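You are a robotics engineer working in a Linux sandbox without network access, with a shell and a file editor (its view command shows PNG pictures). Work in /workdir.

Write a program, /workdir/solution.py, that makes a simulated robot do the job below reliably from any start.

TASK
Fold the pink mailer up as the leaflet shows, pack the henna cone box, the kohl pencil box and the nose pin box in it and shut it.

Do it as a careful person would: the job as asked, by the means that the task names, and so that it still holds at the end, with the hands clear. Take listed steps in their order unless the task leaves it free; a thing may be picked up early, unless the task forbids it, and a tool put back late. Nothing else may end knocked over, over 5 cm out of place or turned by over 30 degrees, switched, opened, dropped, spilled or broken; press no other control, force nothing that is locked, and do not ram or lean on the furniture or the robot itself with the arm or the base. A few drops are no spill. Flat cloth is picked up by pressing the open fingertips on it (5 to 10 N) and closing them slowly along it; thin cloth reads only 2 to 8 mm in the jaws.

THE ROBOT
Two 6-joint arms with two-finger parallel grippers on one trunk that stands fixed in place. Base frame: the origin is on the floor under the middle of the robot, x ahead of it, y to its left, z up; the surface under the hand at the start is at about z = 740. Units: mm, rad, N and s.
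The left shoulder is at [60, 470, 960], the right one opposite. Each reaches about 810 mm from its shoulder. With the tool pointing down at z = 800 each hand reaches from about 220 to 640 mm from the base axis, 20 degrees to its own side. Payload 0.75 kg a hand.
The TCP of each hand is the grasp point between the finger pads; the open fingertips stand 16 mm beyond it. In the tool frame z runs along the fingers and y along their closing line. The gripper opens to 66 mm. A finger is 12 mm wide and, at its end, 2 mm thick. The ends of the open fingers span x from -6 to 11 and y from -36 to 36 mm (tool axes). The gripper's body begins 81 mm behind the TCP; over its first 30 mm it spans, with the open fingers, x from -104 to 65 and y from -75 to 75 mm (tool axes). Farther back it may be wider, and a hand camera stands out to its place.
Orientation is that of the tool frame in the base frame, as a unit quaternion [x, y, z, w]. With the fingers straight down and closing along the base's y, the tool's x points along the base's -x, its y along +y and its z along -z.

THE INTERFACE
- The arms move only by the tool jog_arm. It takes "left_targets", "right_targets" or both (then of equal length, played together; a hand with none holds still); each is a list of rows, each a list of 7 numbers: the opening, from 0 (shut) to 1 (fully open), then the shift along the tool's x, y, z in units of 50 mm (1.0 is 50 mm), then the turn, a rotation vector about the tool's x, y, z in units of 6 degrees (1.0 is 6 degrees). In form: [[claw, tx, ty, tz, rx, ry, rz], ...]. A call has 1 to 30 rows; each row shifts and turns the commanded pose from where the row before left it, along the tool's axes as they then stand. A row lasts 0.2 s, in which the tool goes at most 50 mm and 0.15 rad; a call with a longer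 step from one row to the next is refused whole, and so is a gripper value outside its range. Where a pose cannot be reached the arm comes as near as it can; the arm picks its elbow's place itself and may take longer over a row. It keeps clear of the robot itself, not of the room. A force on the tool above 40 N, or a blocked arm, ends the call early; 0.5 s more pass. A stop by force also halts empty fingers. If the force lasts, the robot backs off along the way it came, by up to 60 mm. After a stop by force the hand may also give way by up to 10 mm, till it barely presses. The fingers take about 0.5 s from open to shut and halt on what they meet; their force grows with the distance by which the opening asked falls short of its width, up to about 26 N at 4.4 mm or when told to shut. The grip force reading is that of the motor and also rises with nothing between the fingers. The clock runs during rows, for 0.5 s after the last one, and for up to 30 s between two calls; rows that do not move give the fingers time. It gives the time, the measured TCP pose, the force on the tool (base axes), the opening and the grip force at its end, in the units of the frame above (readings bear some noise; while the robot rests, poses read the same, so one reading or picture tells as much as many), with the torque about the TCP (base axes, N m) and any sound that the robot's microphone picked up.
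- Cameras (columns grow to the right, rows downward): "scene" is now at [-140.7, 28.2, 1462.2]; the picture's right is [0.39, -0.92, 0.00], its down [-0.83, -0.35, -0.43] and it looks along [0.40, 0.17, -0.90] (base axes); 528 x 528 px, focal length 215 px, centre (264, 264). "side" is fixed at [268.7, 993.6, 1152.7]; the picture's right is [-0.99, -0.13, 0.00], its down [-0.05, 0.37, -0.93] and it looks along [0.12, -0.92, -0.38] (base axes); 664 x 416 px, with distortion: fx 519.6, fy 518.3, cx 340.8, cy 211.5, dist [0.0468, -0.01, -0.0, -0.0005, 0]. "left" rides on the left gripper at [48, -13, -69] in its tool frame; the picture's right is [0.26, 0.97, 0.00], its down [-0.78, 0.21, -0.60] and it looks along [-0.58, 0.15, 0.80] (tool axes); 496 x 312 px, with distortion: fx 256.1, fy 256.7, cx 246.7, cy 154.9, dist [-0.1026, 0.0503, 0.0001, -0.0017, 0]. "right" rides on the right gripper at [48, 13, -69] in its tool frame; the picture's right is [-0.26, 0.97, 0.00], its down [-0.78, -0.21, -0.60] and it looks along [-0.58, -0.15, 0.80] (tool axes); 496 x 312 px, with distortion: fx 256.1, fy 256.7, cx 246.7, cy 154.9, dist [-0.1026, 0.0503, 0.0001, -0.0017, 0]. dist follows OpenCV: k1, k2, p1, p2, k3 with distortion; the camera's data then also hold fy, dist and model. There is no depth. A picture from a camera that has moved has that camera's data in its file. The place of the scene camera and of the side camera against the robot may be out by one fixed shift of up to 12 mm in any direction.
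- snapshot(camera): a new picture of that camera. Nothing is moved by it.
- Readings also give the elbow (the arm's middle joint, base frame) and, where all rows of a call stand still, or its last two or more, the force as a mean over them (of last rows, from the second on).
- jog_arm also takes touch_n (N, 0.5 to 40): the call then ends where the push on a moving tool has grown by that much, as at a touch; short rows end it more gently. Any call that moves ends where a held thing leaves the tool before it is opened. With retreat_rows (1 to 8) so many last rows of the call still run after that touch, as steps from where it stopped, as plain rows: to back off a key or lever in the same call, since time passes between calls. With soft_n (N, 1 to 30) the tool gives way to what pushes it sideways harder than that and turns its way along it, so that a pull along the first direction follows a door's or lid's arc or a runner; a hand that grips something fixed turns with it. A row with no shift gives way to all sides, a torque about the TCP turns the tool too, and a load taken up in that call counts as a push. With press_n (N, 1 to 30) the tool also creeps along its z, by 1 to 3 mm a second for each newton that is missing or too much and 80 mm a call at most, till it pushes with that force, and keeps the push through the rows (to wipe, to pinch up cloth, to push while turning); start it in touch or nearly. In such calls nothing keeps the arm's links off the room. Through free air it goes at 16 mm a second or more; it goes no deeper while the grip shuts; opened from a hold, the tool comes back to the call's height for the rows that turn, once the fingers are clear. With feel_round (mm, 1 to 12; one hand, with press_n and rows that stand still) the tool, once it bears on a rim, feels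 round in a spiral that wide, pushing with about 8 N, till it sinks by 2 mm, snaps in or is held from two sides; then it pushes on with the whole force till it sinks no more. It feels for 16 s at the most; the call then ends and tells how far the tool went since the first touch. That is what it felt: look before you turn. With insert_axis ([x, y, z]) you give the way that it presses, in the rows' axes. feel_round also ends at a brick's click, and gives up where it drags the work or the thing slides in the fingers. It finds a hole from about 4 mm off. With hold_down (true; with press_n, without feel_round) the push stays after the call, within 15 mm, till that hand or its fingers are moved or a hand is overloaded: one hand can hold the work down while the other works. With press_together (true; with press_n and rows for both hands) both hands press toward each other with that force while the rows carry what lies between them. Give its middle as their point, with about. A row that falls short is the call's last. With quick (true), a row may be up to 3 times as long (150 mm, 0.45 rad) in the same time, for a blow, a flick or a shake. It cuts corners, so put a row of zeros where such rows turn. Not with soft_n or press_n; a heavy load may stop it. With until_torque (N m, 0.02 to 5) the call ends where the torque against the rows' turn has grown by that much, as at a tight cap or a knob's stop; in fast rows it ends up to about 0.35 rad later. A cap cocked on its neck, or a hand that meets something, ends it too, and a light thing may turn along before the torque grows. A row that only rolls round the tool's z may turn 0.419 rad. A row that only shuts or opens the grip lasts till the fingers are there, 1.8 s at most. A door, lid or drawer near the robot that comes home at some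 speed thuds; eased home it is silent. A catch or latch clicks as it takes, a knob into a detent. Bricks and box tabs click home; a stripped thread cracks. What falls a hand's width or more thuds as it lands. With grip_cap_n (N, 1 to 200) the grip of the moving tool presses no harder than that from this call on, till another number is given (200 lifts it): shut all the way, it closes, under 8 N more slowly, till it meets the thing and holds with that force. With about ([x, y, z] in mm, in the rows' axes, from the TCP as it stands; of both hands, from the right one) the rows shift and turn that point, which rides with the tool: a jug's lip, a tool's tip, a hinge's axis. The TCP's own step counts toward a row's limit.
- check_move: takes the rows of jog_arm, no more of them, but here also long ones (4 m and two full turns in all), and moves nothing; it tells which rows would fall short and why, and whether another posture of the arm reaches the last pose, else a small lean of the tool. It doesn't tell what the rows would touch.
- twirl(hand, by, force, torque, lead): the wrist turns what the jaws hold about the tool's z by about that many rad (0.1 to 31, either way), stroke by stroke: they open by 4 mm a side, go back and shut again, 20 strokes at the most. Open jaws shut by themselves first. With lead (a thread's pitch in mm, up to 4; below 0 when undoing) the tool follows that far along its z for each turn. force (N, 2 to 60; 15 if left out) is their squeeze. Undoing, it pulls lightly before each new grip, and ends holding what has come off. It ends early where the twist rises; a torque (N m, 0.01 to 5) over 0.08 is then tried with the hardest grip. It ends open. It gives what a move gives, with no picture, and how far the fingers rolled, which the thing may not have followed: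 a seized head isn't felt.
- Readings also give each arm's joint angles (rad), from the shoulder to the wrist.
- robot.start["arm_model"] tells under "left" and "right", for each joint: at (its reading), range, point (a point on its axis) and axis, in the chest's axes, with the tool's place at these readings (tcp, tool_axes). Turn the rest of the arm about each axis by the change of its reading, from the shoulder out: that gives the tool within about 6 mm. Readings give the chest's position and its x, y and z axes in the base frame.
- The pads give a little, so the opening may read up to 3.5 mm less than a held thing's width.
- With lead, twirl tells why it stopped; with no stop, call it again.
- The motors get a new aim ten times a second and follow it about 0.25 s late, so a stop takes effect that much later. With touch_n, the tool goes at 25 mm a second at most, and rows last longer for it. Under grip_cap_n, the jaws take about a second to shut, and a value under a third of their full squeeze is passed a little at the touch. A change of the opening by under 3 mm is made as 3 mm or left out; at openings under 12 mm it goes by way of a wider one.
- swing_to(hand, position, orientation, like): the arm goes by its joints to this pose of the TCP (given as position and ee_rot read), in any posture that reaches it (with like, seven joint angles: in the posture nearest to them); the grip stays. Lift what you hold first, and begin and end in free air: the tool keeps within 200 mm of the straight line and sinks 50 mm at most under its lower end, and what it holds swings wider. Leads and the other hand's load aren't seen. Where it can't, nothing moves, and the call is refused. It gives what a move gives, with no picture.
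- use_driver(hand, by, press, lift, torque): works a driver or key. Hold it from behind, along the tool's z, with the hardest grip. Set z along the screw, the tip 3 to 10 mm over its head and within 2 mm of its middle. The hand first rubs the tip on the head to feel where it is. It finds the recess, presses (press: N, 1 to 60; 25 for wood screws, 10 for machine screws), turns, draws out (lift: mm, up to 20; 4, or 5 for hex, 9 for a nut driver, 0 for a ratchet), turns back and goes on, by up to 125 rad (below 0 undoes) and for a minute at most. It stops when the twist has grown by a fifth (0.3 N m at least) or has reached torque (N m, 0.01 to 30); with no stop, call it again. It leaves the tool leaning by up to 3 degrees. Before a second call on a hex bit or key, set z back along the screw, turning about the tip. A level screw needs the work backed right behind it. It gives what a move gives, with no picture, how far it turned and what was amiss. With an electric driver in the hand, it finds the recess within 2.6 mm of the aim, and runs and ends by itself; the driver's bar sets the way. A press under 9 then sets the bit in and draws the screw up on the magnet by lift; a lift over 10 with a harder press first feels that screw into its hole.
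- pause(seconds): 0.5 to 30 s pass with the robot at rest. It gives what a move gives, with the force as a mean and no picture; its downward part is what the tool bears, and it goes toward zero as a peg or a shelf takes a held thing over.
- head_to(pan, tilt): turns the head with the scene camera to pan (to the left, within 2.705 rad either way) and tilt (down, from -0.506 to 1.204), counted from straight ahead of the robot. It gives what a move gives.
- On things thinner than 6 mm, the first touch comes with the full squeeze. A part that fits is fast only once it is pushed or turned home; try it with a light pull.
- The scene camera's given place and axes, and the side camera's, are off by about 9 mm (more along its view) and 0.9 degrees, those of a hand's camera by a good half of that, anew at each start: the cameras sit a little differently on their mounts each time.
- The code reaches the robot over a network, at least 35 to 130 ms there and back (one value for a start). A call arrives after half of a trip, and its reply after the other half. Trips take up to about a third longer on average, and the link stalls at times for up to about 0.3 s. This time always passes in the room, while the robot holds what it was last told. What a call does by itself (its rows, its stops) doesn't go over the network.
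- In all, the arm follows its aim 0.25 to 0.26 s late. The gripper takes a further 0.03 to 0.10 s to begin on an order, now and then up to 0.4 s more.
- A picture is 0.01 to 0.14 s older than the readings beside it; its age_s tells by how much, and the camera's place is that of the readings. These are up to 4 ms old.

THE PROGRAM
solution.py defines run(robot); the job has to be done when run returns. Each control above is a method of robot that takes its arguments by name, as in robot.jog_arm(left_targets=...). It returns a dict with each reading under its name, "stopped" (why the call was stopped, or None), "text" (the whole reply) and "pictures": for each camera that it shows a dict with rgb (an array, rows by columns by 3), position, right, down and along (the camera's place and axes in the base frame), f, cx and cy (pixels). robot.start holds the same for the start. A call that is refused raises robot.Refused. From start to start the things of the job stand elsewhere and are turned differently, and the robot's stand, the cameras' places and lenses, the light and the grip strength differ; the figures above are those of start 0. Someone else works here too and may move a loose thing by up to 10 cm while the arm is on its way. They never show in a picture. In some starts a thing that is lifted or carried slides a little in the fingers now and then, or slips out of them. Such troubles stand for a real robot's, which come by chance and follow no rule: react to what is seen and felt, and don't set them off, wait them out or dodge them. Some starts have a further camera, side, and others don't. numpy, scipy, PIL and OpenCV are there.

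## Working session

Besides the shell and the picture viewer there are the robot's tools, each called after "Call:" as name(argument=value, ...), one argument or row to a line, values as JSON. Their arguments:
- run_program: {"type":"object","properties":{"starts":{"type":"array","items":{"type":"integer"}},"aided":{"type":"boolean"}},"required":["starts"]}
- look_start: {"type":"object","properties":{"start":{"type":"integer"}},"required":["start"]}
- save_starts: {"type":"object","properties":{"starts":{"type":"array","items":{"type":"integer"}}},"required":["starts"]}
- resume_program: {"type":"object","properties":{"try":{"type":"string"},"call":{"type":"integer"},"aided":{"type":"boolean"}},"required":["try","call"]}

Start 0 reads:
clock: 0.0
left_position: [415.5, 389.0, 1062.7]
left_ee_rot: [0.0, 1.0, 0.001, -0.005]
left_wrist_force: [0.1, -0.9, -0.3]
left_wrist_torque: [-0.03, 0.01, 0.01]
left_finger_gap: 65.9
left_grip_force: 0.1
left_joint angles: [0.223, 0.024, 0.0, 1.532, 0.002, 1.595, 0.222]
left_elbow: [125.0, 455.1, 1258.0]
right_position: [352.6, -26.1, 988.8]
right_ee_rot: [-0.001, 1.0, -0.007, -0.004]
right_wrist_force: [0.6, -0.2, -0.6]
right_wrist_torque: [0.0, 0.01, 0.01]
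right_finger_gap: 65.9
right_grip_force: 0.0
right_joint angles: [0.988, 0.689, 0.0, 0.766, 0.0, 1.703, 0.984]
right_elbow: [190.0, -271.9, 1154.0]
chest position: [0.0, 0.1, 959.7]
chest axes: [[1.0, 0.0004, 0.0], [-0.0004, 1.0, 0.0], [0.0, 0.0, 1.0]]
head pan, tilt: [0.401, 1.124]
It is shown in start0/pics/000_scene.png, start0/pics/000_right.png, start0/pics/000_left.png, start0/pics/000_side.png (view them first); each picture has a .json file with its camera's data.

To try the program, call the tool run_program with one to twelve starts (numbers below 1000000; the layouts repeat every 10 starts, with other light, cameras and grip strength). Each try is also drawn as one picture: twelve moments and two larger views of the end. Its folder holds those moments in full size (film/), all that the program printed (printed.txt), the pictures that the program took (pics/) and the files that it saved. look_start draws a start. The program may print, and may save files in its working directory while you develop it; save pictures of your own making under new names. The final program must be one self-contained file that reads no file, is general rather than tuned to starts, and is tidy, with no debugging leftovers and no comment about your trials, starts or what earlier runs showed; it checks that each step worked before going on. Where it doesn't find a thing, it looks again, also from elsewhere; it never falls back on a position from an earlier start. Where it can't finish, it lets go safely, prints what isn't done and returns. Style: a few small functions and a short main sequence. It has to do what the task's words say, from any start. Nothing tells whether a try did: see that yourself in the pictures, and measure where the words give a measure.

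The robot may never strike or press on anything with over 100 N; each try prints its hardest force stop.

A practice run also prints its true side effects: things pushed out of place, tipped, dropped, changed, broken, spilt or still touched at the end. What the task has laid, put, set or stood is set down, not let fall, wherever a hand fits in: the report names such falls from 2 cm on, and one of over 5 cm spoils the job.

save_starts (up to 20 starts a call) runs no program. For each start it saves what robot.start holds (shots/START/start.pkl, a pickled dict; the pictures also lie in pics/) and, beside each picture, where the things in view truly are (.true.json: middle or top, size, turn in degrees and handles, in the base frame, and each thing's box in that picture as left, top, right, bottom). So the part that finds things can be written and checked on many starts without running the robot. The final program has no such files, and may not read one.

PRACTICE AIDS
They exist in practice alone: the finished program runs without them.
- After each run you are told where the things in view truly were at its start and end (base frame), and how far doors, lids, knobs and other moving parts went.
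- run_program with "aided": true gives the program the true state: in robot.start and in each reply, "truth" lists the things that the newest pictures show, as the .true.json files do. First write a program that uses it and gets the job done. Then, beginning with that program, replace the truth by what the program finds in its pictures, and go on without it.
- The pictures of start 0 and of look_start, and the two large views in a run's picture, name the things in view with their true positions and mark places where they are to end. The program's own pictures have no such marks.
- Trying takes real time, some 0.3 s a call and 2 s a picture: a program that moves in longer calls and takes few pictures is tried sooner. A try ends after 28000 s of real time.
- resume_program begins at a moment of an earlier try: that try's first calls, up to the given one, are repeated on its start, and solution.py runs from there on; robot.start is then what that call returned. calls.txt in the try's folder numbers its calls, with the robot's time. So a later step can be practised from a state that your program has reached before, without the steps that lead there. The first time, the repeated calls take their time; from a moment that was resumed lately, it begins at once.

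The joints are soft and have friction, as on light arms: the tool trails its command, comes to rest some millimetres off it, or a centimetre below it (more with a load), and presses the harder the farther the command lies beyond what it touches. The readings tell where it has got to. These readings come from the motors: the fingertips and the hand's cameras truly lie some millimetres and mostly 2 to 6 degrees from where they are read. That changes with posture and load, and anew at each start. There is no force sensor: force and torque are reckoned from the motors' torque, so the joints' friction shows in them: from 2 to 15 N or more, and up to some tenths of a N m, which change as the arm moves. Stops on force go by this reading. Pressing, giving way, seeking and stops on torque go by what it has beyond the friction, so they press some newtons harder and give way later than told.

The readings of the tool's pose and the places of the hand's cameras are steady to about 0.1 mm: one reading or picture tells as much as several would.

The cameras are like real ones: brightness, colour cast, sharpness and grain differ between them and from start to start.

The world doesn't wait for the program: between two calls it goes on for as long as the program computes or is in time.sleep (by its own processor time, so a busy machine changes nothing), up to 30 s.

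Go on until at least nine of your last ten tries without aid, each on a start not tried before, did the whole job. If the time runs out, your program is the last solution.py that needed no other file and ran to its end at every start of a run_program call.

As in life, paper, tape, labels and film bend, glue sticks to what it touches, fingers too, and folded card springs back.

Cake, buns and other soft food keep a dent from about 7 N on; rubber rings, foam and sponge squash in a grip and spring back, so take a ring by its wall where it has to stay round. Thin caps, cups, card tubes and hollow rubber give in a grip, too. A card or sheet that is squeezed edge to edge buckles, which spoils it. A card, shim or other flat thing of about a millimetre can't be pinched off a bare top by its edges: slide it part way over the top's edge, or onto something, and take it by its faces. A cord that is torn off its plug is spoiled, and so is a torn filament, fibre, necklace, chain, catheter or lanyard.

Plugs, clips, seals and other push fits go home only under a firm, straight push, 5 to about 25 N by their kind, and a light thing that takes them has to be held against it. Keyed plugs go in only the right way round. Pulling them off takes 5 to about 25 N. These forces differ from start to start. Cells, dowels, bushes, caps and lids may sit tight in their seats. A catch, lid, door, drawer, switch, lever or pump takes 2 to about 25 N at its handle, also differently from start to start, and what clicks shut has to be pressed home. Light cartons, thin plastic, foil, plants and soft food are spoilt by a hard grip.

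```bash
cd /workdir; ls -laR . | head -60; cat start0/pics/*.json; nproc; free -g
```

```text
.:
total 16
drwxr-xr-x  4 agent agent 4096 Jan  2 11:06 .
drwxr-xr-x 22 root  root  4096 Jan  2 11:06 ..
drwxr-xr-x  2 agent agent 4096 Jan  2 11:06 pics
drwxr-xr-x  3 agent agent 4096 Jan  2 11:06 start0

./pics:
total 8
drwxr-xr-x 2 agent agent 4096 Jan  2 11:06 .
drwxr-xr-x 4 agent agent 4096 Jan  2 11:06 ..

./start0:
total 12
drwxr-xr-x 3 agent agent 4096 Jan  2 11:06 .
drwxr-xr-x 4 agent agent 4096 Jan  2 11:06 ..
drwxr-xr-x 2 agent agent 4096 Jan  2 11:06 pics

./start0/pics:
total 1220
drwxr-xr-x 2 agent agent   4096 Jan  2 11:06 .
drwxr-xr-x 3 agent agent   4096 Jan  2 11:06 ..
-rw-r--r-- 1 agent agent    275 Jan  1  1970 000_left.json
-rw-r--r-- 1 agent agent 184910 Jan  1  1970 000_left.png
-rw-r--r-- 1 agent agent    277 Jan  1  1970 000_right.json
-rw-r--r-- 1 agent agent 224621 Jan  1  1970 000_right.png
-rw-r--r-- 1 agent agent    191 Jan  1  1970 000_scene.json
-rw-r--r-- 1 agent agent 394650 Jan  1  1970 000_scene.png
-rw-r--r-- 1 agent agent    272 Jan  1  1970 000_side.json
-rw-r--r-- 1 agent agent 410024 Jan  1  1970 000_side.png
{"position": [368.3, 376.7, 1132.6], "right": [-0.2559, 0.9668, 0.0039], "down": [0.7829, 0.2047, 0.5875], "along": [0.5672, 0.1534, -0.8092], "f": 256.1, "cx": 246.7, "cy": 154.9, "fy": 256.7, "dist": [-0.1026, 0.0503, 0.0001, -0.0017, 0], "model": "radial", "age_s": 0.096}{"position": [304.5, -11.8, 1059.1], "right": [0.2536, 0.9672, -0.0157], "down": [0.7817, -0.1953, 0.5922], "along": [0.5698, -0.1624, -0.8056], "f": 256.1, "cx": 246.7, "cy": 154.9, "fy": 256.7, "dist": [-0.1026, 0.0503, 0.0001, -0.0017, 0], "model": "radial", "age_s": 0.104}{"position": [-140.7, 28.2, 1462.2], "right": [0.3918, -0.92, 0.0], "down": [-0.83, -0.3535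, -0.4315], "along": [0.397, 0.1691, -0.9021], "f": 214.7, "cx": 264.0, "cy": 264.0, "age_s": 0.116}{"position": [268.7, 993.6, 1152.7], "right": [-0.9909, -0.1348, 0.0], "down": [-0.0508, 0.3736, -0.9262], "along": [0.1249, -0.9177, -0.3771], "f": 519.6, "cx": 340.8, "cy": 211.5, "fy": 518.3, "dist": [0.0468, -0.01, -0.0, -0.0005, 0], "model": "radial", "age_s": 0.103}2
               total        used        free      shared  buff/cache   available
Mem:               3           0           3           0           0           3
Swap:              0           0           0
```

View /workdir/start0/pics/000_scene.png

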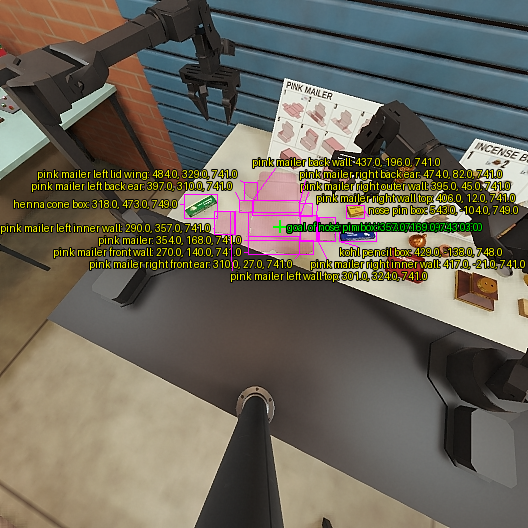

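View /workdir/start0/pics/000_right.png

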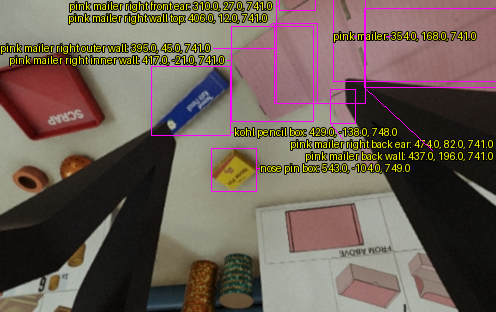

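View /workdir/start0/pics/000_left.png

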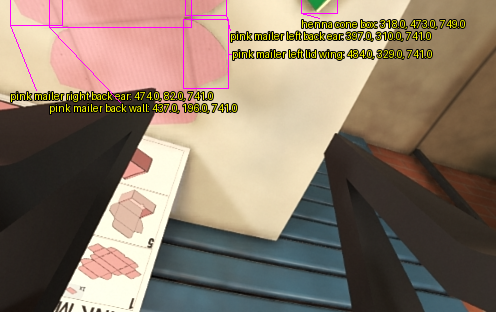

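View /workdir/start0/pics/000_side.png

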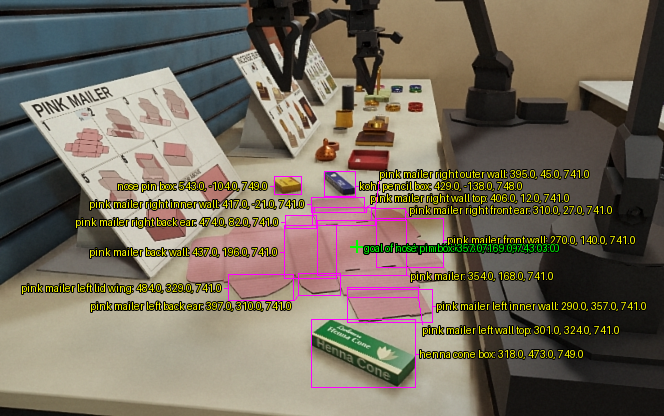

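Call:
save_starts(
  starts=[0,1,2,3,4,5,6,7,8,9,10,11,12,13,14,15,16,17,18,19],
)

```text
shots/0: start.pkl, pics/000_scene.true.json, pics/000_right.true.json, pics/000_left.true.json, pics/000_side.true.json
shots/1: start.pkl, pics/000_scene.true.json, pics/000_right.true.json, pics/000_left.true.json, pics/000_side.true.json
shots/2: start.pkl, pics/000_scene.true.json, pics/000_right.true.json, pics/000_left.true.json, pics/000_side.true.json
shots/3: start.pkl, pics/000_scene.true.json, pics/000_right.true.json, pics/000_left.true.json, pics/000_side.true.json
shots/4: start.pkl, pics/000_scene.true.json, pics/000_right.true.json, pics/000_left.true.json, pics/000_side.true.json
shots/5: start.pkl, pics/000_scene.true.json, pics/000_right.true.json, pics/000_left.true.json, pics/000_side.true.json
shots/6: start.pkl, pics/000_scene.true.json, pics/000_right.true.json, pics/000_left.true.json, pics/000_side.true.json
shots/7: start.pkl, pics/000_scene.true.json, pics/000_right.true.json, pics/000_left.true.json, pics/000_side.true.json
shots/8: start.pkl, pics/000_scene.true.json, pics/000_right.true.json, pics/000_left.true.json, pics/000_side.true.json
shots/9: start.pkl, pics/000_scene.true.json, pics/000_right.true.json, pics/000_left.true.json, pics/000_side.true.json
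shots/10: start.pkl, pics/000_scene.true.json, pics/000_right.true.json, pics/000_left.true.json, pics/000_side.true.json
shots/11: start.pkl, pics/000_scene.true.json, pics/000_right.true.json, pics/000_left.true.json, pics/000_side.true.json
shots/12: start.pkl, pics/000_scene.true.json, pics/000_right.true.json, pics/000_left.true.json, pics/000_side.true.json
shots/13: start.pkl, pics/000_scene.true.json, pics/000_right.true.json, pics/000_left.true.json, pics/000_side.true.json
shots/14: start.pkl, pics/000_scene.true.json, pics/000_right.true.json, pics/000_left.true.json, pics/000_side.true.json
shots/15: start.pkl, pics/000_scene.true.json, pics/000_right.true.json, pics/000_left.true.json, pics/000_side.true.json
shots/16: start.pkl, pics/000_scene.true.json, pics/000_right.true.json, pics/000_left.true.json, pics/000_side.true.json
shots/17: start.pkl, pics/000_scene.true.json, pics/000_right.true.json, pics/000_left.true.json, pics/000_side.true.json
shots/18: start.pkl, pics/000_scene.true.json, pics/000_right.true.json, pics/000_left.true.json, pics/000_side.true.json
shots/19: start.pkl, pics/000_scene.true.json, pics/000_right.true.json, pics/000_left.true.json, pics/000_side.true.json
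```

```bash
cd /workdir; ls shots/0 shots/0/pics; python3 -c "
import json
for c in ['scene','side','left','right']:
    print(c)
    d=json.load(open(f'shots/0/pics/000_{c}.true.json'))
    if isinstance(d,dict):
        for k,v in d.items():
            if isinstance(v,list):
                for x in v: print('  ',k,x)
            else: print(k,v)
    else:
        for x in d: print('  ',x)
"
python3 -c "
import pickle
d=pickle.load(open('/workdir/shots/0/start.pkl','rb'))
for k,v in d.items():
    if k=='pictures':
        for c,p in v.items(): print(c,{a:(b if a!='rgb' else b.shape) for a,b in p.items()})
    else: print(k,':',v)
"
```

```text
shots/0:
pics
start.pkl

shots/0/pics:
000_left.json
000_left.png
000_left.true.json
000_right.json
000_right.png
000_right.true.json
000_scene.json
000_scene.png
000_scene.true.json
000_side.json
000_side.png
000_side.true.json
scene
time_s 0.0
   things {'name': 'pink mailer', 'centre': [354.0, 168.0, 741.0], 'size': [196.0, 113.0, 3.0], 'yaw': -71.0, 'tilt': 0, 'foot_top_z': [740.0, 743.0], 'box': [248, 212, 300, 240]}
   things {'name': 'henna cone box', 'centre': [318.0, 473.0, 749.0], 'size': [125.0, 40.0, 18.0], 'yaw': 151.0, 'tilt': 0, 'foot_top_z': [740.0, 758.0], 'box': [184, 194, 217, 218]}
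   things {'name': 'pink mailer inside', 'top': [357.0, 169.0, 743.0], 'size': [152.0, 86.0], 'yaw': -71.0}
   things {'name': 'kohl pencil box', 'centre': [429.0, -138.0, 748.0], 'size': [130.0, 28.0, 16.0], 'yaw': -61.0, 'tilt': 0, 'foot_top_z': [740.0, 756.0], 'box': [339, 231, 376, 241]}
   things {'name': 'nose pin box', 'centre': [543.0, -104.0, 749.0], 'size': [55.0, 45.0, 18.0], 'yaw': -55.0, 'tilt': 0, 'foot_top_z': [740.0, 758.0], 'box': [346, 205, 364, 218]}
   things {'name': 'pink mailer right inner wall', 'centre': [417.0, -21.0, 741.0], 'handles': [[425.0, -43.0, 741.0]], 'moves': 'turns', 'axis': [-0.95, -0.32, 0.0], 'pivot': [407.0, 9.0, 741.0], 'now': 0.0, 'shut_open': [90.0, 0.0], 'box': [318, 217, 335, 241]}
   things {'name': 'pink mailer right wall top', 'centre': [406.0, 12.0, 741.0], 'moves': 'turns', 'axis': [-0.95, -0.32, 0.0], 'pivot': [405.0, 15.0, 741.0], 'now': 0.0, 'shut_open': [90.0, 0.0], 'box': [316, 217, 319, 240]}
   things {'name': 'pink mailer right front ear', 'centre': [310.0, 27.0, 741.0], 'handles': [[320.0, 10.0, 741.0]], 'moves': 'turns', 'axis': [-0.95, -0.32, 0.0], 'pivot': [300.0, 50.0, 741.0], 'now': -0.0, 'shut_open': [90.0, 0.0], 'box': [299, 240, 313, 254]}
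   things {'name': 'pink mailer right outer wall', 'centre': [395.0, 45.0, 741.0], 'moves': 'turns', 'axis': [-0.95, -0.32, 0.0], 'pivot': [385.0, 75.0, 741.0], 'now': -0.0, 'shut_open': [90.0, 0.0], 'box': [300, 215, 317, 241]}
   things {'name': 'pink mailer right back ear', 'centre': [474.0, 82.0, 741.0], 'handles': [[477.0, 63.0, 741.0]], 'moves': 'turns', 'axis': [-0.95, -0.32, 0.0], 'pivot': [468.0, 107.0, 741.0], 'now': 0.0, 'shut_open': [90.0, 0.0], 'box': [299, 203, 312, 216]}
   things {'name': 'pink mailer front wall', 'centre': [270.0, 140.0, 741.0], 'moves': 'turns', 'axis': [-0.32, 0.95, 0.0], 'pivot': [300.0, 150.0, 741.0], 'now': 0.0, 'shut_open': [90.0, 0.0], 'box': [248, 236, 299, 254]}
   things {'name': 'pink mailer left back ear', 'centre': [397.0, 310.0, 741.0], 'handles': [[387.0, 327.0, 741.0]], 'moves': 'turns', 'axis': [0.95, 0.32, 0.0], 'pivot': [407.0, 286.0, 741.0], 'now': 0.0, 'shut_open': [90.0, 0.0], 'box': [239, 200, 253, 212]}
   things {'name': 'pink mailer left lid wing', 'centre': [484.0, 329.0, 741.0], 'handles': [[487.0, 354.0, 741.0]], 'moves': 'turns', 'axis': [0.95, 0.32, 0.0], 'pivot': [489.0, 306.0, 741.0], 'now': 0.0, 'shut_open': [90.0, 0.0], 'box': [244, 182, 257, 200]}
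   things {'name': 'pink mailer left inner wall', 'centre': [290.0, 357.0, 741.0], 'handles': [[282.0, 379.0, 741.0]], 'moves': 'turns', 'axis': [0.95, 0.32, 0.0], 'pivot': [300.0, 327.0, 741.0], 'now': 0.0, 'shut_open': [90.0, 0.0], 'box': [214, 211, 234, 234]}
   things {'name': 'pink mailer back wall', 'centre': [437.0, 196.0, 741.0], 'moves': 'turns', 'axis': [0.32, -0.95, 0.0], 'pivot': [407.0, 186.0, 741.0], 'now': -0.0, 'shut_open': [90.0, 0.0], 'box': [252, 200, 299, 215]}
   things {'name': 'pink mailer left wall top', 'centre': [301.0, 324.0, 741.0], 'moves': 'turns', 'axis': [0.95, 0.32, 0.0], 'pivot': [302.0, 321.0, 741.0], 'now': 0.0, 'shut_open': [90.0, 0.0], 'box': [230, 211, 235, 234]}
side
time_s 0.0
   things {'name': 'pink mailer', 'centre': [354.0, 168.0, 741.0], 'size': [196.0, 113.0, 3.0], 'yaw': -71.0, 'tilt': 0, 'foot_top_z': [740.0, 743.0], 'box': [317, 220, 406, 275]}
   things {'name': 'henna cone box', 'centre': [318.0, 473.0, 749.0], 'size': [125.0, 40.0, 18.0], 'yaw': 151.0, 'tilt': 0, 'foot_top_z': [740.0, 758.0], 'box': [311, 319, 415, 387]}
   things {'name': 'pink mailer inside', 'top': [357.0, 169.0, 743.0], 'size': [152.0, 86.0], 'yaw': -71.0}
   things {'name': 'kohl pencil box', 'centre': [429.0, -138.0, 748.0], 'size': [130.0, 28.0, 16.0], 'yaw': -61.0, 'tilt': 0, 'foot_top_z': [740.0, 756.0], 'box': [324, 171, 355, 196]}
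   things {'name': 'nose pin box', 'centre': [543.0, -104.0, 749.0], 'size': [55.0, 45.0, 18.0], 'yaw': -55.0, 'tilt': 0, 'foot_top_z': [740.0, 758.0], 'box': [274, 176, 301, 194]}
   things {'name': 'pink mailer right inner wall', 'centre': [417.0, -21.0, 741.0], 'handles': [[425.0, -43.0, 741.0]], 'moves': 'turns', 'axis': [-0.95, -0.32, 0.0], 'pivot': [407.0, 9.0, 741.0], 'now': 0.0, 'shut_open': [90.0, 0.0], 'box': [311, 197, 364, 212]}
   things {'name': 'pink mailer right wall top', 'centre': [406.0, 12.0, 741.0], 'moves': 'turns', 'axis': [-0.95, -0.32, 0.0], 'pivot': [405.0, 15.0, 741.0], 'now': 0.0, 'shut_open': [90.0, 0.0], 'box': [314, 207, 366, 212]}
   things {'name': 'pink mailer right front ear', 'centre': [310.0, 27.0, 741.0], 'handles': [[320.0, 10.0, 741.0]], 'moves': 'turns', 'axis': [-0.95, -0.32, 0.0], 'pivot': [300.0, 50.0, 741.0], 'now': -0.0, 'shut_open': [90.0, 0.0], 'box': [371, 208, 405, 220]}
   things {'name': 'pink mailer right outer wall', 'centre': [395.0, 45.0, 741.0], 'moves': 'turns', 'axis': [-0.95, -0.32, 0.0], 'pivot': [385.0, 75.0, 741.0], 'now': -0.0, 'shut_open': [90.0, 0.0], 'box': [312, 207, 375, 225]}
   things {'name': 'pink mailer right back ear', 'centre': [474.0, 82.0, 741.0], 'handles': [[477.0, 63.0, 741.0]], 'moves': 'turns', 'axis': [-0.95, -0.32, 0.0], 'pivot': [468.0, 107.0, 741.0], 'now': 0.0, 'shut_open': [90.0, 0.0], 'box': [285, 215, 316, 228]}
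   things {'name': 'pink mailer front wall', 'centre': [270.0, 140.0, 741.0], 'moves': 'turns', 'axis': [-0.32, 0.95, 0.0], 'pivot': [300.0, 150.0, 741.0], 'now': 0.0, 'shut_open': [90.0, 0.0], 'box': [376, 218, 443, 267]}
   things {'name': 'pink mailer left back ear', 'centre': [397.0, 310.0, 741.0], 'handles': [[387.0, 327.0, 741.0]], 'moves': 'turns', 'axis': [0.95, 0.32, 0.0], 'pivot': [407.0, 286.0, 741.0], 'now': 0.0, 'shut_open': [90.0, 0.0], 'box': [298, 273, 340, 295]}
   things {'name': 'pink mailer left lid wing', 'centre': [484.0, 329.0, 741.0], 'handles': [[487.0, 354.0, 741.0]], 'moves': 'turns', 'axis': [0.95, 0.32, 0.0], 'pivot': [489.0, 306.0, 741.0], 'now': 0.0, 'shut_open': [90.0, 0.0], 'box': [228, 274, 293, 300]}
   things {'name': 'pink mailer left inner wall', 'centre': [290.0, 357.0, 741.0], 'handles': [[282.0, 379.0, 741.0]], 'moves': 'turns', 'axis': [0.95, 0.32, 0.0], 'pivot': [300.0, 327.0, 741.0], 'now': 0.0, 'shut_open': [90.0, 0.0], 'box': [347, 289, 432, 322]}
   things {'name': 'pink mailer back wall', 'centre': [437.0, 196.0, 741.0], 'moves': 'turns', 'axis': [0.32, -0.95, 0.0], 'pivot': [407.0, 186.0, 741.0], 'now': -0.0, 'shut_open': [90.0, 0.0], 'box': [284, 225, 336, 278]}
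   things {'name': 'pink mailer left wall top', 'centre': [301.0, 324.0, 741.0], 'moves': 'turns', 'axis': [0.95, 0.32, 0.0], 'pivot': [302.0, 321.0, 741.0], 'now': 0.0, 'shut_open': [90.0, 0.0], 'box': [347, 287, 418, 297]}
left
time_s 0.0
   things {'name': 'pink mailer', 'centre': [354.0, 168.0, 741.0], 'size': [196.0, 113.0, 3.0], 'yaw': -71.0, 'tilt': 0, 'foot_top_z': [740.0, 743.0]}
   things {'name': 'henna cone box', 'centre': [318.0, 473.0, 749.0], 'size': [125.0, 40.0, 18.0], 'yaw': 151.0, 'tilt': 0, 'foot_top_z': [740.0, 758.0], 'box': [301, -6, 337, 13]}
   things {'name': 'pink mailer inside', 'top': [357.0, 169.0, 743.0], 'size': [152.0, 86.0], 'yaw': -71.0}
   things {'name': 'kohl pencil box', 'centre': [429.0, -138.0, 748.0], 'size': [130.0, 28.0, 16.0], 'yaw': -61.0, 'tilt': 0, 'foot_top_z': [740.0, 756.0]}
   things {'name': 'nose pin box', 'centre': [543.0, -104.0, 749.0], 'size': [55.0, 45.0, 18.0], 'yaw': -55.0, 'tilt': 0, 'foot_top_z': [740.0, 758.0]}
   things {'name': 'pink mailer right inner wall', 'centre': [417.0, -21.0, 741.0], 'handles': [[425.0, -43.0, 741.0]], 'moves': 'turns', 'axis': [-0.95, -0.32, 0.0], 'pivot': [407.0, 9.0, 741.0], 'now': 0.0, 'shut_open': [90.0, 0.0]}
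   things {'name': 'pink mailer right wall top', 'centre': [406.0, 12.0, 741.0], 'moves': 'turns', 'axis': [-0.95, -0.32, 0.0], 'pivot': [405.0, 15.0, 741.0], 'now': 0.0, 'shut_open': [90.0, 0.0]}
   things {'name': 'pink mailer right front ear', 'centre': [310.0, 27.0, 741.0], 'handles': [[320.0, 10.0, 741.0]], 'moves': 'turns', 'axis': [-0.95, -0.32, 0.0], 'pivot': [300.0, 50.0, 741.0], 'now': -0.0, 'shut_open': [90.0, 0.0]}
   things {'name': 'pink mailer right outer wall', 'centre': [395.0, 45.0, 741.0], 'moves': 'turns', 'axis': [-0.95, -0.32, 0.0], 'pivot': [385.0, 75.0, 741.0], 'now': -0.0, 'shut_open': [90.0, 0.0]}
   things {'name': 'pink mailer right back ear', 'centre': [474.0, 82.0, 741.0], 'handles': [[477.0, 63.0, 741.0]], 'moves': 'turns', 'axis': [-0.95, -0.32, 0.0], 'pivot': [468.0, 107.0, 741.0], 'now': 0.0, 'shut_open': [90.0, 0.0], 'box': [10, -5, 62, 25]}
   things {'name': 'pink mailer front wall', 'centre': [270.0, 140.0, 741.0], 'moves': 'turns', 'axis': [-0.32, 0.95, 0.0], 'pivot': [300.0, 150.0, 741.0], 'now': 0.0, 'shut_open': [90.0, 0.0]}
   things {'name': 'pink mailer left back ear', 'centre': [397.0, 310.0, 741.0], 'handles': [[387.0, 327.0, 741.0]], 'moves': 'turns', 'axis': [0.95, 0.32, 0.0], 'pivot': [407.0, 286.0, 741.0], 'now': 0.0, 'shut_open': [90.0, 0.0], 'box': [185, -7, 226, 15]}
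   things {'name': 'pink mailer left lid wing', 'centre': [484.0, 329.0, 741.0], 'handles': [[487.0, 354.0, 741.0]], 'moves': 'turns', 'axis': [0.95, 0.32, 0.0], 'pivot': [489.0, 306.0, 741.0], 'now': 0.0, 'shut_open': [90.0, 0.0], 'box': [183, 19, 228, 88]}
   things {'name': 'pink mailer left inner wall', 'centre': [290.0, 357.0, 741.0], 'handles': [[282.0, 379.0, 741.0]], 'moves': 'turns', 'axis': [0.95, 0.32, 0.0], 'pivot': [300.0, 327.0, 741.0], 'now': 0.0, 'shut_open': [90.0, 0.0]}
   things {'name': 'pink mailer back wall', 'centre': [437.0, 196.0, 741.0], 'moves': 'turns', 'axis': [0.32, -0.95, 0.0], 'pivot': [407.0, 186.0, 741.0], 'now': -0.0, 'shut_open': [90.0, 0.0], 'box': [49, -7, 191, 27]}
   things {'name': 'pink mailer left wall top', 'centre': [301.0, 324.0, 741.0], 'moves': 'turns', 'axis': [0.95, 0.32, 0.0], 'pivot': [302.0, 321.0, 741.0], 'now': 0.0, 'shut_open': [90.0, 0.0]}
right
time_s 0.0
   things {'name': 'pink mailer', 'centre': [354.0, 168.0, 741.0], 'size': [196.0, 113.0, 3.0], 'yaw': -71.0, 'tilt': 0, 'foot_top_z': [740.0, 743.0], 'box': [333, -6, 501, 81]}
   things {'name': 'henna cone box', 'centre': [318.0, 473.0, 749.0], 'size': [125.0, 40.0, 18.0], 'yaw': 151.0, 'tilt': 0, 'foot_top_z': [740.0, 758.0]}
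   things {'name': 'pink mailer inside', 'top': [357.0, 169.0, 743.0], 'size': [152.0, 86.0], 'yaw': -71.0}
   things {'name': 'kohl pencil box', 'centre': [429.0, -138.0, 748.0], 'size': [130.0, 28.0, 16.0], 'yaw': -61.0, 'tilt': 0, 'foot_top_z': [740.0, 756.0], 'box': [151, 66, 230, 135]}
   things {'name': 'nose pin box', 'centre': [543.0, -104.0, 749.0], 'size': [55.0, 45.0, 18.0], 'yaw': -55.0, 'tilt': 0, 'foot_top_z': [740.0, 758.0], 'box': [211, 148, 256, 191]}
   things {'name': 'pink mailer right inner wall', 'centre': [417.0, -21.0, 741.0], 'handles': [[425.0, -43.0, 741.0]], 'moves': 'turns', 'axis': [-0.95, -0.32, 0.0], 'pivot': [407.0, 9.0, 741.0], 'now': 0.0, 'shut_open': [90.0, 0.0], 'box': [231, 26, 313, 121]}
   things {'name': 'pink mailer right wall top', 'centre': [406.0, 12.0, 741.0], 'moves': 'turns', 'axis': [-0.95, -0.32, 0.0], 'pivot': [405.0, 15.0, 741.0], 'now': 0.0, 'shut_open': [90.0, 0.0], 'box': [274, 23, 317, 103]}
   things {'name': 'pink mailer right front ear', 'centre': [310.0, 27.0, 741.0], 'handles': [[320.0, 10.0, 741.0]], 'moves': 'turns', 'axis': [-0.95, -0.32, 0.0], 'pivot': [300.0, 50.0, 741.0], 'now': -0.0, 'shut_open': [90.0, 0.0], 'box': [279, -7, 315, 10]}
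   things {'name': 'pink mailer right outer wall', 'centre': [395.0, 45.0, 741.0], 'moves': 'turns', 'axis': [-0.95, -0.32, 0.0], 'pivot': [385.0, 75.0, 741.0], 'now': -0.0, 'shut_open': [90.0, 0.0], 'box': [276, -7, 365, 103]}
   things {'name': 'pink mailer right back ear', 'centre': [474.0, 82.0, 741.0], 'handles': [[477.0, 63.0, 741.0]], 'moves': 'turns', 'axis': [-0.95, -0.32, 0.0], 'pivot': [468.0, 107.0, 741.0], 'now': 0.0, 'shut_open': [90.0, 0.0], 'box': [330, 89, 355, 123]}
   things {'name': 'pink mailer front wall', 'centre': [270.0, 140.0, 741.0], 'moves': 'turns', 'axis': [-0.32, 0.95, 0.0], 'pivot': [300.0, 150.0, 741.0], 'now': 0.0, 'shut_open': [90.0, 0.0]}
   things {'name': 'pink mailer left back ear', 'centre': [397.0, 310.0, 741.0], 'handles': [[387.0, 327.0, 741.0]], 'moves': 'turns', 'axis': [0.95, 0.32, 0.0], 'pivot': [407.0, 286.0, 741.0], 'now': 0.0, 'shut_open': [90.0, 0.0]}
   things {'name': 'pink mailer left lid wing', 'centre': [484.0, 329.0, 741.0], 'handles': [[487.0, 354.0, 741.0]], 'moves': 'turns', 'axis': [0.95, 0.32, 0.0], 'pivot': [489.0, 306.0, 741.0], 'now': 0.0, 'shut_open': [90.0, 0.0]}
   things {'name': 'pink mailer left inner wall', 'centre': [290.0, 357.0, 741.0], 'handles': [[282.0, 379.0, 741.0]], 'moves': 'turns', 'axis': [0.95, 0.32, 0.0], 'pivot': [300.0, 327.0, 741.0], 'now': 0.0, 'shut_open': [90.0, 0.0]}
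   things {'name': 'pink mailer back wall', 'centre': [437.0, 196.0, 741.0], 'moves': 'turns', 'axis': [0.32, -0.95, 0.0], 'pivot': [407.0, 186.0, 741.0], 'now': -0.0, 'shut_open': [90.0, 0.0], 'box': [364, 8, 500, 87]}
   things {'name': 'pink mailer left wall top', 'centre': [301.0, 324.0, 741.0], 'moves': 'turns', 'axis': [0.95, 0.32, 0.0], 'pivot': [302.0, 321.0, 741.0], 'now': 0.0, 'shut_open': [90.0, 0.0]}
stopped : None
text : clock: 0.0
left_position: [415.5, 389.0, 1062.7]
left_ee_rot: [0.0, 1.0, 0.001, -0.005]
left_wrist_force: [0.1, -0.9, -0.3]
left_wrist_torque: [-0.03, 0.01, 0.01]
left_finger_gap: 65.9
left_grip_force: 0.1
left_joint angles: [0.223, 0.024, 0.0, 1.532, 0.002, 1.595, 0.222]
left_elbow: [125.0, 455.1, 1258.0]
right_position: [352.6, -26.1, 988.8]
right_ee_rot: [-0.001, 1.0, -0.007, -0.004]
right_wrist_force: [0.6, -0.2, -0.6]
right_wrist_torque: [0.0, 0.01, 0.01]
right_finger_gap: 65.9
right_grip_force: 0.0
right_joint angles: [0.988, 0.689, 0.0, 0.766, 0.0, 1.703, 0.984]
right_elbow: [190.0, -271.9, 1154.0]
chest position: [0.0, 0.1, 959.7]
chest axes: [[1.0, 0.0004, 0.0], [-0.0004, 1.0, 0.0], [0.0, 0.0, 1.0]]
head pan, tilt: [0.401, 1.124]
clock : 0.0
left_position : [415.5, 389.0, 1062.7]
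left_ee_rot : [0.0, 1.0, 0.001, -0.005]
left_wrist_force : [0.1, -0.9, -0.3]
left_wrist_torque : [-0.03, 0.01, 0.01]
left_finger_gap : 65.9
left_grip_force : 0.1
left_joint angles : [0.223, 0.024, 0.0, 1.532, 0.002, 1.595, 0.222]
left_elbow : [125.0, 455.1, 1258.0]
right_position : [352.6, -26.1, 988.8]
right_ee_rot : [-0.001, 1.0, -0.007, -0.004]
right_wrist_force : [0.6, -0.2, -0.6]
right_wrist_torque : [0.0, 0.01, 0.01]
right_finger_gap : 65.9
right_grip_force : 0.0
right_joint angles : [0.988, 0.689, 0.0, 0.766, 0.0, 1.703, 0.984]
right_elbow : [190.0, -271.9, 1154.0]
chest position : [0.0, 0.1, 959.7]
chest axes : [[1.0, 0.0004, 0.0], [-0.0004, 1.0, 0.0], [0.0, 0.0, 1.0]]
head pan, tilt : [0.401, 1.124]
scene {'position': array([-140.7,   28.2, 1462.2]), 'right': array([ 0.3918, -0.92  ,  0.    ]), 'down': array([-0.83  , -0.3535, -0.4315]), 'along': array([ 0.397 ,  0.1691, -0.9021]), 'f': 214.7, 'cx': 264.0, 'cy': 264.0, 'age_s': 0.116, 'rgb': (528, 528, 3)}
right {'position': array([ 304.5,  -11.8, 1059.1]), 'right': array([ 0.2536,  0.9672, -0.0157]), 'down': array([ 0.7817, -0.1953,  0.5922]), 'along': array([ 0.5698, -0.1624, -0.8056]), 'f': 256.1, 'cx': 246.7, 'cy': 154.9, 'fy': 256.7, 'dist': array([-1.026e-01,  5.030e-02,  1.000e-04, -1.700e-03,  0.000e+00]), 'model': 'radial', 'age_s': 0.104, 'rgb': (312, 496, 3)}
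left {'position': array([ 368.3,  376.7, 1132.6]), 'right': array([-0.2559,  0.9668,  0.0039]), 'down': array([0.7829, 0.2047, 0.5875]), 'along': array([ 0.5672,  0.1534, -0.8092]), 'f': 256.1, 'cx': 246.7, 'cy': 154.9, 'fy': 256.7, 'dist': array([-1.026e-01,  5.030e-02,  1.000e-04, -1.700e-03,  0.000e+00]), 'model': 'radial', 'age_s': 0.096, 'rgb': (312, 496, 3)}
side {'position': array([ 268.7,  993.6, 1152.7]), 'right': array([-0.9909, -0.1348,  0.    ]), 'down': array([-0.0508,  0.3736, -0.9262]), 'along': array([ 0.1249, -0.9177, -0.3771]), 'f': 519.6, 'cx': 340.8, 'cy': 211.5, 'fy': 518.3, 'dist': array([ 0.0468, -0.01  , -0.    , -0.0005,  0.    ]), 'model': 'radial', 'age_s': 0.103, 'rgb': (416, 664, 3)}
arm_model : {'left': {'at': [0.22375, 0.02496, 0.0, 1.53275, 0.00157, 1.59558, 0.22218], 'range': [[-3.05433, 3.05433], [-1.81514, 1.22173], [0.0, 0.0], [0.03491, 3.10669], [-3.05433, 3.05433], [-1.8326, 2.19911], [-3.05433, 3.05433]], 'point': [[60.0, 470.0, -48.0], [60.0, 470.0, 0.0], [60.0, 470.0, 0.0], [125.4, 455.1, 298.4], [320.4, 410.8, 301.0], [417.9, 388.6, 302.3], [416.6, 388.7, 197.6]], 'axis': [[0.0, 0.0, -1.0], [0.2218, 0.9751, 0.0], [0.0, 0.0, 0.0], [0.2218, 0.9751, 0.0], [-0.975, 0.2218, -0.0131], [0.2219, 0.9751, -0.0016], [0.0117, -0.0011, 0.9999]], 'slides': [False, False, False, False, False, False, False], 'tcp': [415.6, 388.8, 102.6], 'tool_axes': [[-0.9999, 0.0007, 0.0109], [0.0007, 1.0, 0.0011], [-0.0109, 0.0011, -0.9999]]}, 'right': {'at': [0.98786, 0.68923, 0.0, 0.76568, 0.00035, 1.70327, 0.98489], 'range': [[-3.05433, 3.05433], [-1.81514, 1.22173], [0.0, 0.0], [0.03491, 3.10669], [-3.05433, 3.05433], [-1.8326, 2.19911], [-3.05433, 3.05433]], 'point': [[60.0, -470.0, -48.1], [60.0, -470.0, 0.0], [60.0, -470.0, 0.0], [190.3, -272.4, 193.7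], [299.7, -106.5, 216.8], [354.4, -23.6, 228.4], [353.4, -25.0, 123.7]], 'axis': [[0.0, 0.0, 1.0], [-0.8348, 0.5505, 0.0], [0.0, 0.0, 0.0], [-0.8348, 0.5505, 0.0], [0.5468, 0.8292, 0.1158], [-0.8348, 0.5505, 0.0004], [-0.0094, -0.0135, -0.9999]], 'slides': [False, False, False, False, False, False, False], 'tcp': [352.6, -26.3, 28.7], 'tool_axes': [[-1.0, -0.0021, 0.0086], [-0.0022, 0.9999, -0.0135], [-0.0086, -0.0135, -0.9999]]}}
```

View /workdir/shots/0/pics/000_side.png

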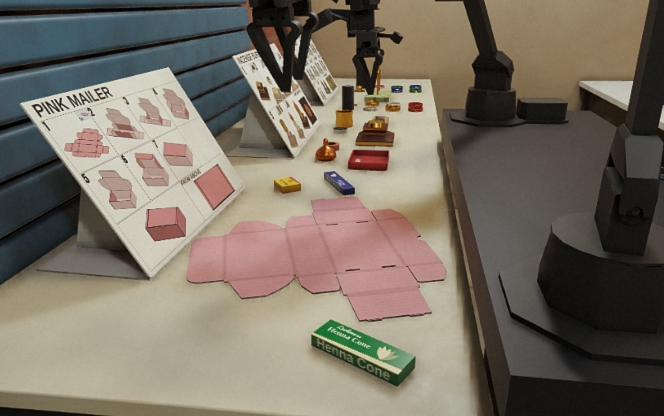

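```bash
cd /workdir; mkdir -p v; cat > montage.py <<'E'
import sys,cv2,numpy as np
def montage(files,out,cols,scale=1.0,labels=None):
    ims=[cv2.imread(f) if isinstance(f,str) else f for f in files]
    ims=[cv2.resize(i,None,fx=scale,fy=scale,interpolation=cv2.INTER_CUBIC if scale>1 else cv2.INTER_AREA) for i in ims]
    h=max(i.shape[0] for i in ims); w=max(i.shape[1] for i in ims)
    rows=(len(ims)+cols-1)//cols
    M=np.zeros((rows*h,cols*w,3),np.uint8)
    for k,i in enumerate(ims):
        r,c=divmod(k,cols); M[r*h:r*h+i.shape[0],c*w:c*w+i.shape[1]]=i
        lab=labels[k] if labels else (files[k].split('/')[-1] if isinstance(files[k],str) else str(k))
        cv2.putText(M,lab,(c*w+3,r*h+14),0,0.45,(0,0,0),3);cv2.putText(M,lab,(c*w+3,r*h+14),0,0.45,(0,255,255),1)
    cv2.imwrite(out,M)
if __name__=='__main__':
    montage(sys.argv[4:],sys.argv[1],int(sys.argv[2]),float(sys.argv[3]))
E
python3 -c "
from montage import *
montage([f'shots/{i}/pics/000_side.png' for i in range(10)],'v/side.png',3,1.0,[str(i) for i in range(10)])
montage([f'shots/{i}/pics/000_scene.png' for i in range(10)],'v/scene.png',4,1.0,[str(i) for i in range(10)])
"
python3 - <<'E'
import json,pickle
for s in range(20):
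    T={}
    for c in ['scene','side','left','right']:
        for t in json.load(open(f'/workdir/shots/{s}/pics/000_{c}.true.json'))['things']: T[t['name']]=t
    d=pickle.load(open(f'/workdir/shots/{s}/start.pkl','rb'))
    print(s,[ (n[:6],T[n].get('centre',T[n].get('top')),T[n]['size'],T[n]['yaw']) for n in ['pink mailer','pink mailer inside','henna cone box','kohl pencil box','nose pin box'] if n in T])
    print('    ',d['left_position'],d['right_position'],d['chest position'],d['head pan, tilt'],d['arm_model']['left']['point'][1], [n for n in T if not n.startswith('pink') and 'box' not in n])
E
```

```text
0 [('pink m', [354.0, 168.0, 741.0], [196.0, 113.0, 3.0], -71.0), ('pink m', [357.0, 169.0, 743.0], [152.0, 86.0], -71.0), ('henna ', [318.0, 473.0, 749.0], [125.0, 40.0, 18.0], 151.0), ('kohl p', [429.0, -138.0, 748.0], [130.0, 28.0, 16.0], -61.0), ('nose p', [543.0, -104.0, 749.0], [55.0, 45.0, 18.0], -55.0)]
     [415.5, 389.0, 1062.7] [352.6, -26.1, 988.8] [0.0, 0.1, 959.7] [0.401, 1.124] [60.0, 470.0, 0.0] []
1 [('pink m', [310.0, 72.0, 741.0], [196.0, 113.0, 3.0], -54.0), ('pink m', [313.0, 75.0, 743.0], [152.0, 86.0], -54.0), ('henna ', [597.0, 389.0, 749.0], [125.0, 40.0, 18.0], 56.0), ('kohl p', [447.0, -253.0, 748.0], [130.0, 28.0, 16.0], 32.0), ('nose p', [592.0, -83.0, 749.0], [55.0, 45.0, 18.0], -147.0)]
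     [370.9, 193.6, 1007.6] [389.8, -149.5, 979.9] [-0.1, 0.1, 960.1] [0.021, 1.005] [60.0, 470.0, 0.0] []
2 [('pink m', [353.0, 43.0, 741.0], [196.0, 113.0, 3.0], -121.0), ('pink m', [356.0, 41.0, 743.0], [152.0, 86.0], -121.0), ('henna ', [608.0, 468.0, 749.0], [125.0, 40.0, 18.0], -180.0), ('kohl p', [442.0, -181.0, 751.0], [130.0, 28.0, 16.0], 23.0), ('nose p', [610.0, -107.0, 751.0], [55.0, 45.0, 18.0], -59.0)]
     [363.1, 208.9, 1053.0] [271.0, -104.7, 1068.2] [-0.1, -0.2, 959.9] [0.194, 0.883] [60.0, 470.0, 0.0] []
3 [('pink m', [340.0, -124.0, 741.0], [196.0, 113.0, 3.0], -73.0), ('pink m', [344.0, -123.0, 743.0], [152.0, 86.0], -73.0), ('henna ', [592.0, 347.0, 749.0], [125.0, 40.0, 18.0], 103.0), ('kohl p', [602.0, -350.0, 748.0], [130.0, 28.0, 16.0], -88.0), ('nose p', [503.0, -296.0, 749.0], [55.0, 45.0, 18.0], 0.0)]
     [287.1, 44.1, 1059.1] [412.2, -275.8, 1049.5] [-0.0, 0.0, 960.1] [-0.058, 0.991] [60.0, 470.0, 0.0] []
4 [('pink m', [342.0, 54.0, 741.0], [196.0, 113.0, 3.0], -75.0), ('pink m', [345.0, 55.0, 743.0], [152.0, 86.0], -75.0), ('henna ', [564.0, 334.0, 749.0], [125.0, 40.0, 18.0], -67.0), ('kohl p', [605.0, -302.0, 748.0], [130.0, 28.0, 16.0], -153.0), ('nose p', [474.0, -277.0, 749.0], [55.0, 45.0, 18.0], -56.0)]
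     [262.9, 123.3, 1073.1] [333.2, -118.3, 1051.7] [0.1, 0.0, 959.9] [-0.045, 0.929] [60.0, 470.0, 0.0] []
5 [('pink m', [317.0, 130.0, 741.0], [196.0, 113.0, 3.0], -60.0), ('pink m', [321.0, 132.0, 743.0], [152.0, 86.0], -60.0), ('henna ', [349.0, 485.0, 749.0], [125.0, 40.0, 18.0], 52.0), ('kohl p', [323.0, -151.0, 748.0], [130.0, 28.0, 16.0], 146.0), ('nose p', [515.0, -154.0, 749.0], [55.0, 45.0, 18.0], -10.0)]
     [388.9, 303.4, 995.0] [287.4, -40.2, 1054.2] [-0.1, -0.1, 960.1] [0.201, 1.112] [60.0, 470.0, 0.0] []
6 [('pink m', [330.0, 42.0, 741.0], [196.0, 113.0, 3.0], -94.0), ('pink m', [334.0, 42.0, 743.0], [152.0, 86.0], -94.0), ('henna ', [614.0, 385.0, 749.0], [125.0, 40.0, 18.0], -178.0), ('kohl p', [559.0, -178.0, 748.0], [130.0, 28.0, 16.0], -93.0), ('nose p', [668.0, -114.0, 749.0], [55.0, 45.0, 18.0], 90.0)]
     [372.9, 189.6, 1018.5] [343.6, -694.7, 961.3] [0.1, -0.1, 960.1] [0.134, 1.077] [60.0, 470.0, 0.0] ['spares block', 'incense burner', 'steel incense dish']
7 [('pink m', [291.0, 118.0, 741.0], [196.0, 113.0, 3.0], -97.0), ('pink m', [295.0, 117.0, 743.0], [152.0, 86.0], -97.0), ('henna ', [363.0, 471.0, 749.0], [125.0, 40.0, 18.0], -127.0), ('kohl p', [346.0, -159.0, 748.0], [130.0, 28.0, 16.0], -115.0), ('nose p', [580.0, -183.0, 749.0], [55.0, 45.0, 18.0], -66.0)]
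     [406.4, 264.1, 1002.7] [281.1, -69.1, 945.2] [0.1, 0.1, 959.7] [0.185, 1.11] [60.0, 470.0, 0.0] []
8 [('pink m', [354.0, 17.0, 741.0], [196.0, 113.0, 3.0], -116.0), ('pink m', [358.0, 15.0, 743.0], [152.0, 86.0], -116.0), ('henna ', [606.0, 277.0, 749.0], [125.0, 40.0, 18.0], -106.0), ('kohl p', [584.0, -280.0, 748.0], [130.0, 28.0, 16.0], -86.0), ('nose p', [356.0, -233.0, 749.0], [55.0, 45.0, 18.0], -170.0)]
     [334.8, 115.1, 1012.1] [311.4, -168.9, 1070.5] [0.1, 0.0, 959.9] [-0.047, 1.073] [60.0, 470.0, 0.0] []
9 [('pink m', [297.0, 85.0, 741.0], [196.0, 113.0, 3.0], -77.0), ('pink m', [301.0, 86.0, 743.0], [152.0, 86.0], -77.0), ('henna ', [440.0, 471.0, 749.0], [125.0, 40.0, 18.0], -11.0), ('kohl p', [581.0, -70.0, 748.0], [130.0, 28.0, 16.0], 104.0), ('nose p', [451.0, -140.0, 749.0], [55.0, 45.0, 18.0], -161.0)]
     [410.0, 236.2, 991.4] [350.9, -46.8, 1027.7] [0.1, 0.1, 960.2] [0.326, 0.846] [60.0, 470.0, 0.0] []
10 [('pink m', [354.0, 168.0, 741.0], [196.0, 113.0, 3.0], -71.0), ('pink m', [357.0, 169.0, 743.0], [152.0, 86.0], -71.0), ('henna ', [318.0, 473.0, 749.0], [125.0, 40.0, 18.0], 151.0), ('kohl p', [429.0, -138.0, 748.0], [130.0, 28.0, 16.0], -61.0), ('nose p', [543.0, -104.0, 749.0], [55.0, 45.0, 18.0], -55.0)]
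     [360.8, 340.5, 1055.9] [350.9, -42.8, 980.1] [-0.2, 0.2, 959.9] [0.323, 0.86] [60.0, 470.0, 0.0] []
11 [('pink m', [310.0, 72.0, 741.0], [196.0, 113.0, 3.0], -54.0), ('pink m', [313.0, 75.0, 743.0], [152.0, 86.0], -54.0), ('henna ', [597.0, 389.0, 749.0], [125.0, 40.0, 18.0], 56.0), ('kohl p', [447.0, -253.0, 748.0], [130.0, 28.0, 16.0], 32.0), ('nose p', [592.0, -83.0, 749.0], [55.0, 45.0, 18.0], -147.0)]
     [363.7, 206.7, 1028.7] [328.2, -132.6, 1042.4] [-0.0, 0.0, 960.0] [0.03, 0.897] [60.0, 470.0, 0.0] []
12 [('pink m', [353.0, 43.0, 741.0], [196.0, 113.0, 3.0], -121.0), ('pink m', [356.0, 41.0, 743.0], [152.0, 86.0], -121.0), ('henna ', [608.0, 468.0, 749.0], [125.0, 40.0, 18.0], -180.0), ('kohl p', [442.0, -181.0, 751.0], [130.0, 28.0, 16.0], 23.0), ('nose p', [610.0, -107.0, 751.0], [55.0, 45.0, 18.0], -59.0)]
     [489.3, 336.6, 967.3] [342.7, -90.0, 1030.3] [-0.0, 0.1, 960.0] [0.3, 0.775] [60.0, 470.0, 0.0] []
13 [('pink m', [340.0, -124.0, 741.0], [196.0, 113.0, 3.0], -73.0), ('pink m', [344.0, -123.0, 743.0], [152.0, 86.0], -73.0), ('henna ', [592.0, 347.0, 749.0], [125.0, 40.0, 18.0], 103.0), ('kohl p', [602.0, -350.0, 748.0], [130.0, 28.0, 16.0], -88.0), ('nose p', [503.0, -296.0, 749.0], [55.0, 45.0, 18.0], 0.0)]
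     [349.7, 58.4, 1008.4] [373.8, -252.6, 1044.9] [0.0, 0.0, 960.2] [0.084, 0.951] [60.0, 470.0, 0.0] []
14 [('pink m', [342.0, 54.0, 741.0], [196.0, 113.0, 3.0], -75.0), ('pink m', [345.0, 55.0, 743.0], [152.0, 86.0], -75.0), ('henna ', [564.0, 334.0, 749.0], [125.0, 40.0, 18.0], -67.0), ('kohl p', [605.0, -302.0, 748.0], [130.0, 28.0, 16.0], -153.0), ('nose p', [474.0, -277.0, 749.0], [55.0, 45.0, 18.0], -56.0)]
     [376.0, 184.0, 1001.2] [364.5, -203.9, 1043.0] [0.1, -0.0, 960.2] [-0.037, 0.883] [60.0, 470.0, 0.0] []
15 [('pink m', [317.0, 130.0, 741.0], [196.0, 113.0, 3.0], -60.0), ('pink m', [320.0, 132.0, 743.0], [152.0, 86.0], -60.0), ('henna ', [349.0, 485.0, 749.0], [125.0, 40.0, 18.0], 52.0), ('kohl p', [323.0, -151.0, 748.0], [130.0, 28.0, 16.0], 146.0), ('nose p', [515.0, -154.0, 749.0], [55.0, 45.0, 18.0], -10.0)]
     [453.0, 317.9, 971.5] [285.7, -49.4, 1044.8] [0.1, 0.0, 960.1] [0.29, 1.171] [60.0, 470.0, 0.0] []
16 [('pink m', [330.0, 42.0, 741.0], [196.0, 113.0, 3.0], -94.0), ('pink m', [334.0, 42.0, 743.0], [152.0, 86.0], -94.0), ('henna ', [614.0, 385.0, 749.0], [125.0, 40.0, 18.0], -178.0), ('kohl p', [559.0, -178.0, 748.0], [130.0, 28.0, 16.0], -93.0), ('nose p', [668.0, -114.0, 749.0], [55.0, 45.0, 18.0], 90.0)]
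     [316.5, 160.0, 1036.7] [279.4, -77.0, 1067.0] [0.0, 0.2, 960.0] [0.169, 0.935] [60.0, 470.0, 0.0] []
17 [('pink m', [291.0, 118.0, 741.0], [196.0, 113.0, 3.0], -97.0), ('pink m', [295.0, 117.0, 743.0], [152.0, 86.0], -97.0), ('henna ', [363.0, 471.0, 749.0], [125.0, 40.0, 18.0], -127.0), ('kohl p', [346.0, -159.0, 748.0], [130.0, 28.0, 16.0], -115.0), ('nose p', [580.0, -183.0, 749.0], [55.0, 45.0, 18.0], -66.0)]
     [385.3, 267.7, 1013.7] [287.1, -41.4, 1058.2] [-0.0, 0.0, 960.1] [0.243, 1.148] [60.0, 470.0, 0.0] []
18 [('pink m', [354.0, 17.0, 741.0], [196.0, 113.0, 3.0], -116.0), ('pink m', [358.0, 15.0, 743.0], [152.0, 86.0], -116.0), ('henna ', [606.0, 277.0, 749.0], [125.0, 40.0, 18.0], -106.0), ('kohl p', [584.0, -280.0, 748.0], [130.0, 28.0, 16.0], -86.0), ('nose p', [356.0, -233.0, 749.0], [55.0, 45.0, 18.0], -170.0)]
     [336.4, 111.2, 1006.6] [362.9, -208.1, 1042.1] [-0.1, 0.1, 959.9] [-0.031, 0.963] [60.0, 470.0, 0.0] []
19 [('pink m', [297.0, 85.0, 741.0], [196.0, 113.0, 3.0], -77.0), ('pink m', [301.0, 86.0, 743.0], [152.0, 86.0], -77.0), ('henna ', [440.0, 471.0, 749.0], [125.0, 40.0, 18.0], -11.0), ('kohl p', [581.0, -70.0, 748.0], [130.0, 28.0, 16.0], 104.0), ('nose p', [451.0, -140.0, 749.0], [55.0, 45.0, 18.0], -161.0)]
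     [420.1, 280.4, 982.0] [279.1, -78.8, 1053.1] [-0.0, -0.2, 960.2] [0.143, 1.025] [60.0, 470.0, 0.0] []
```

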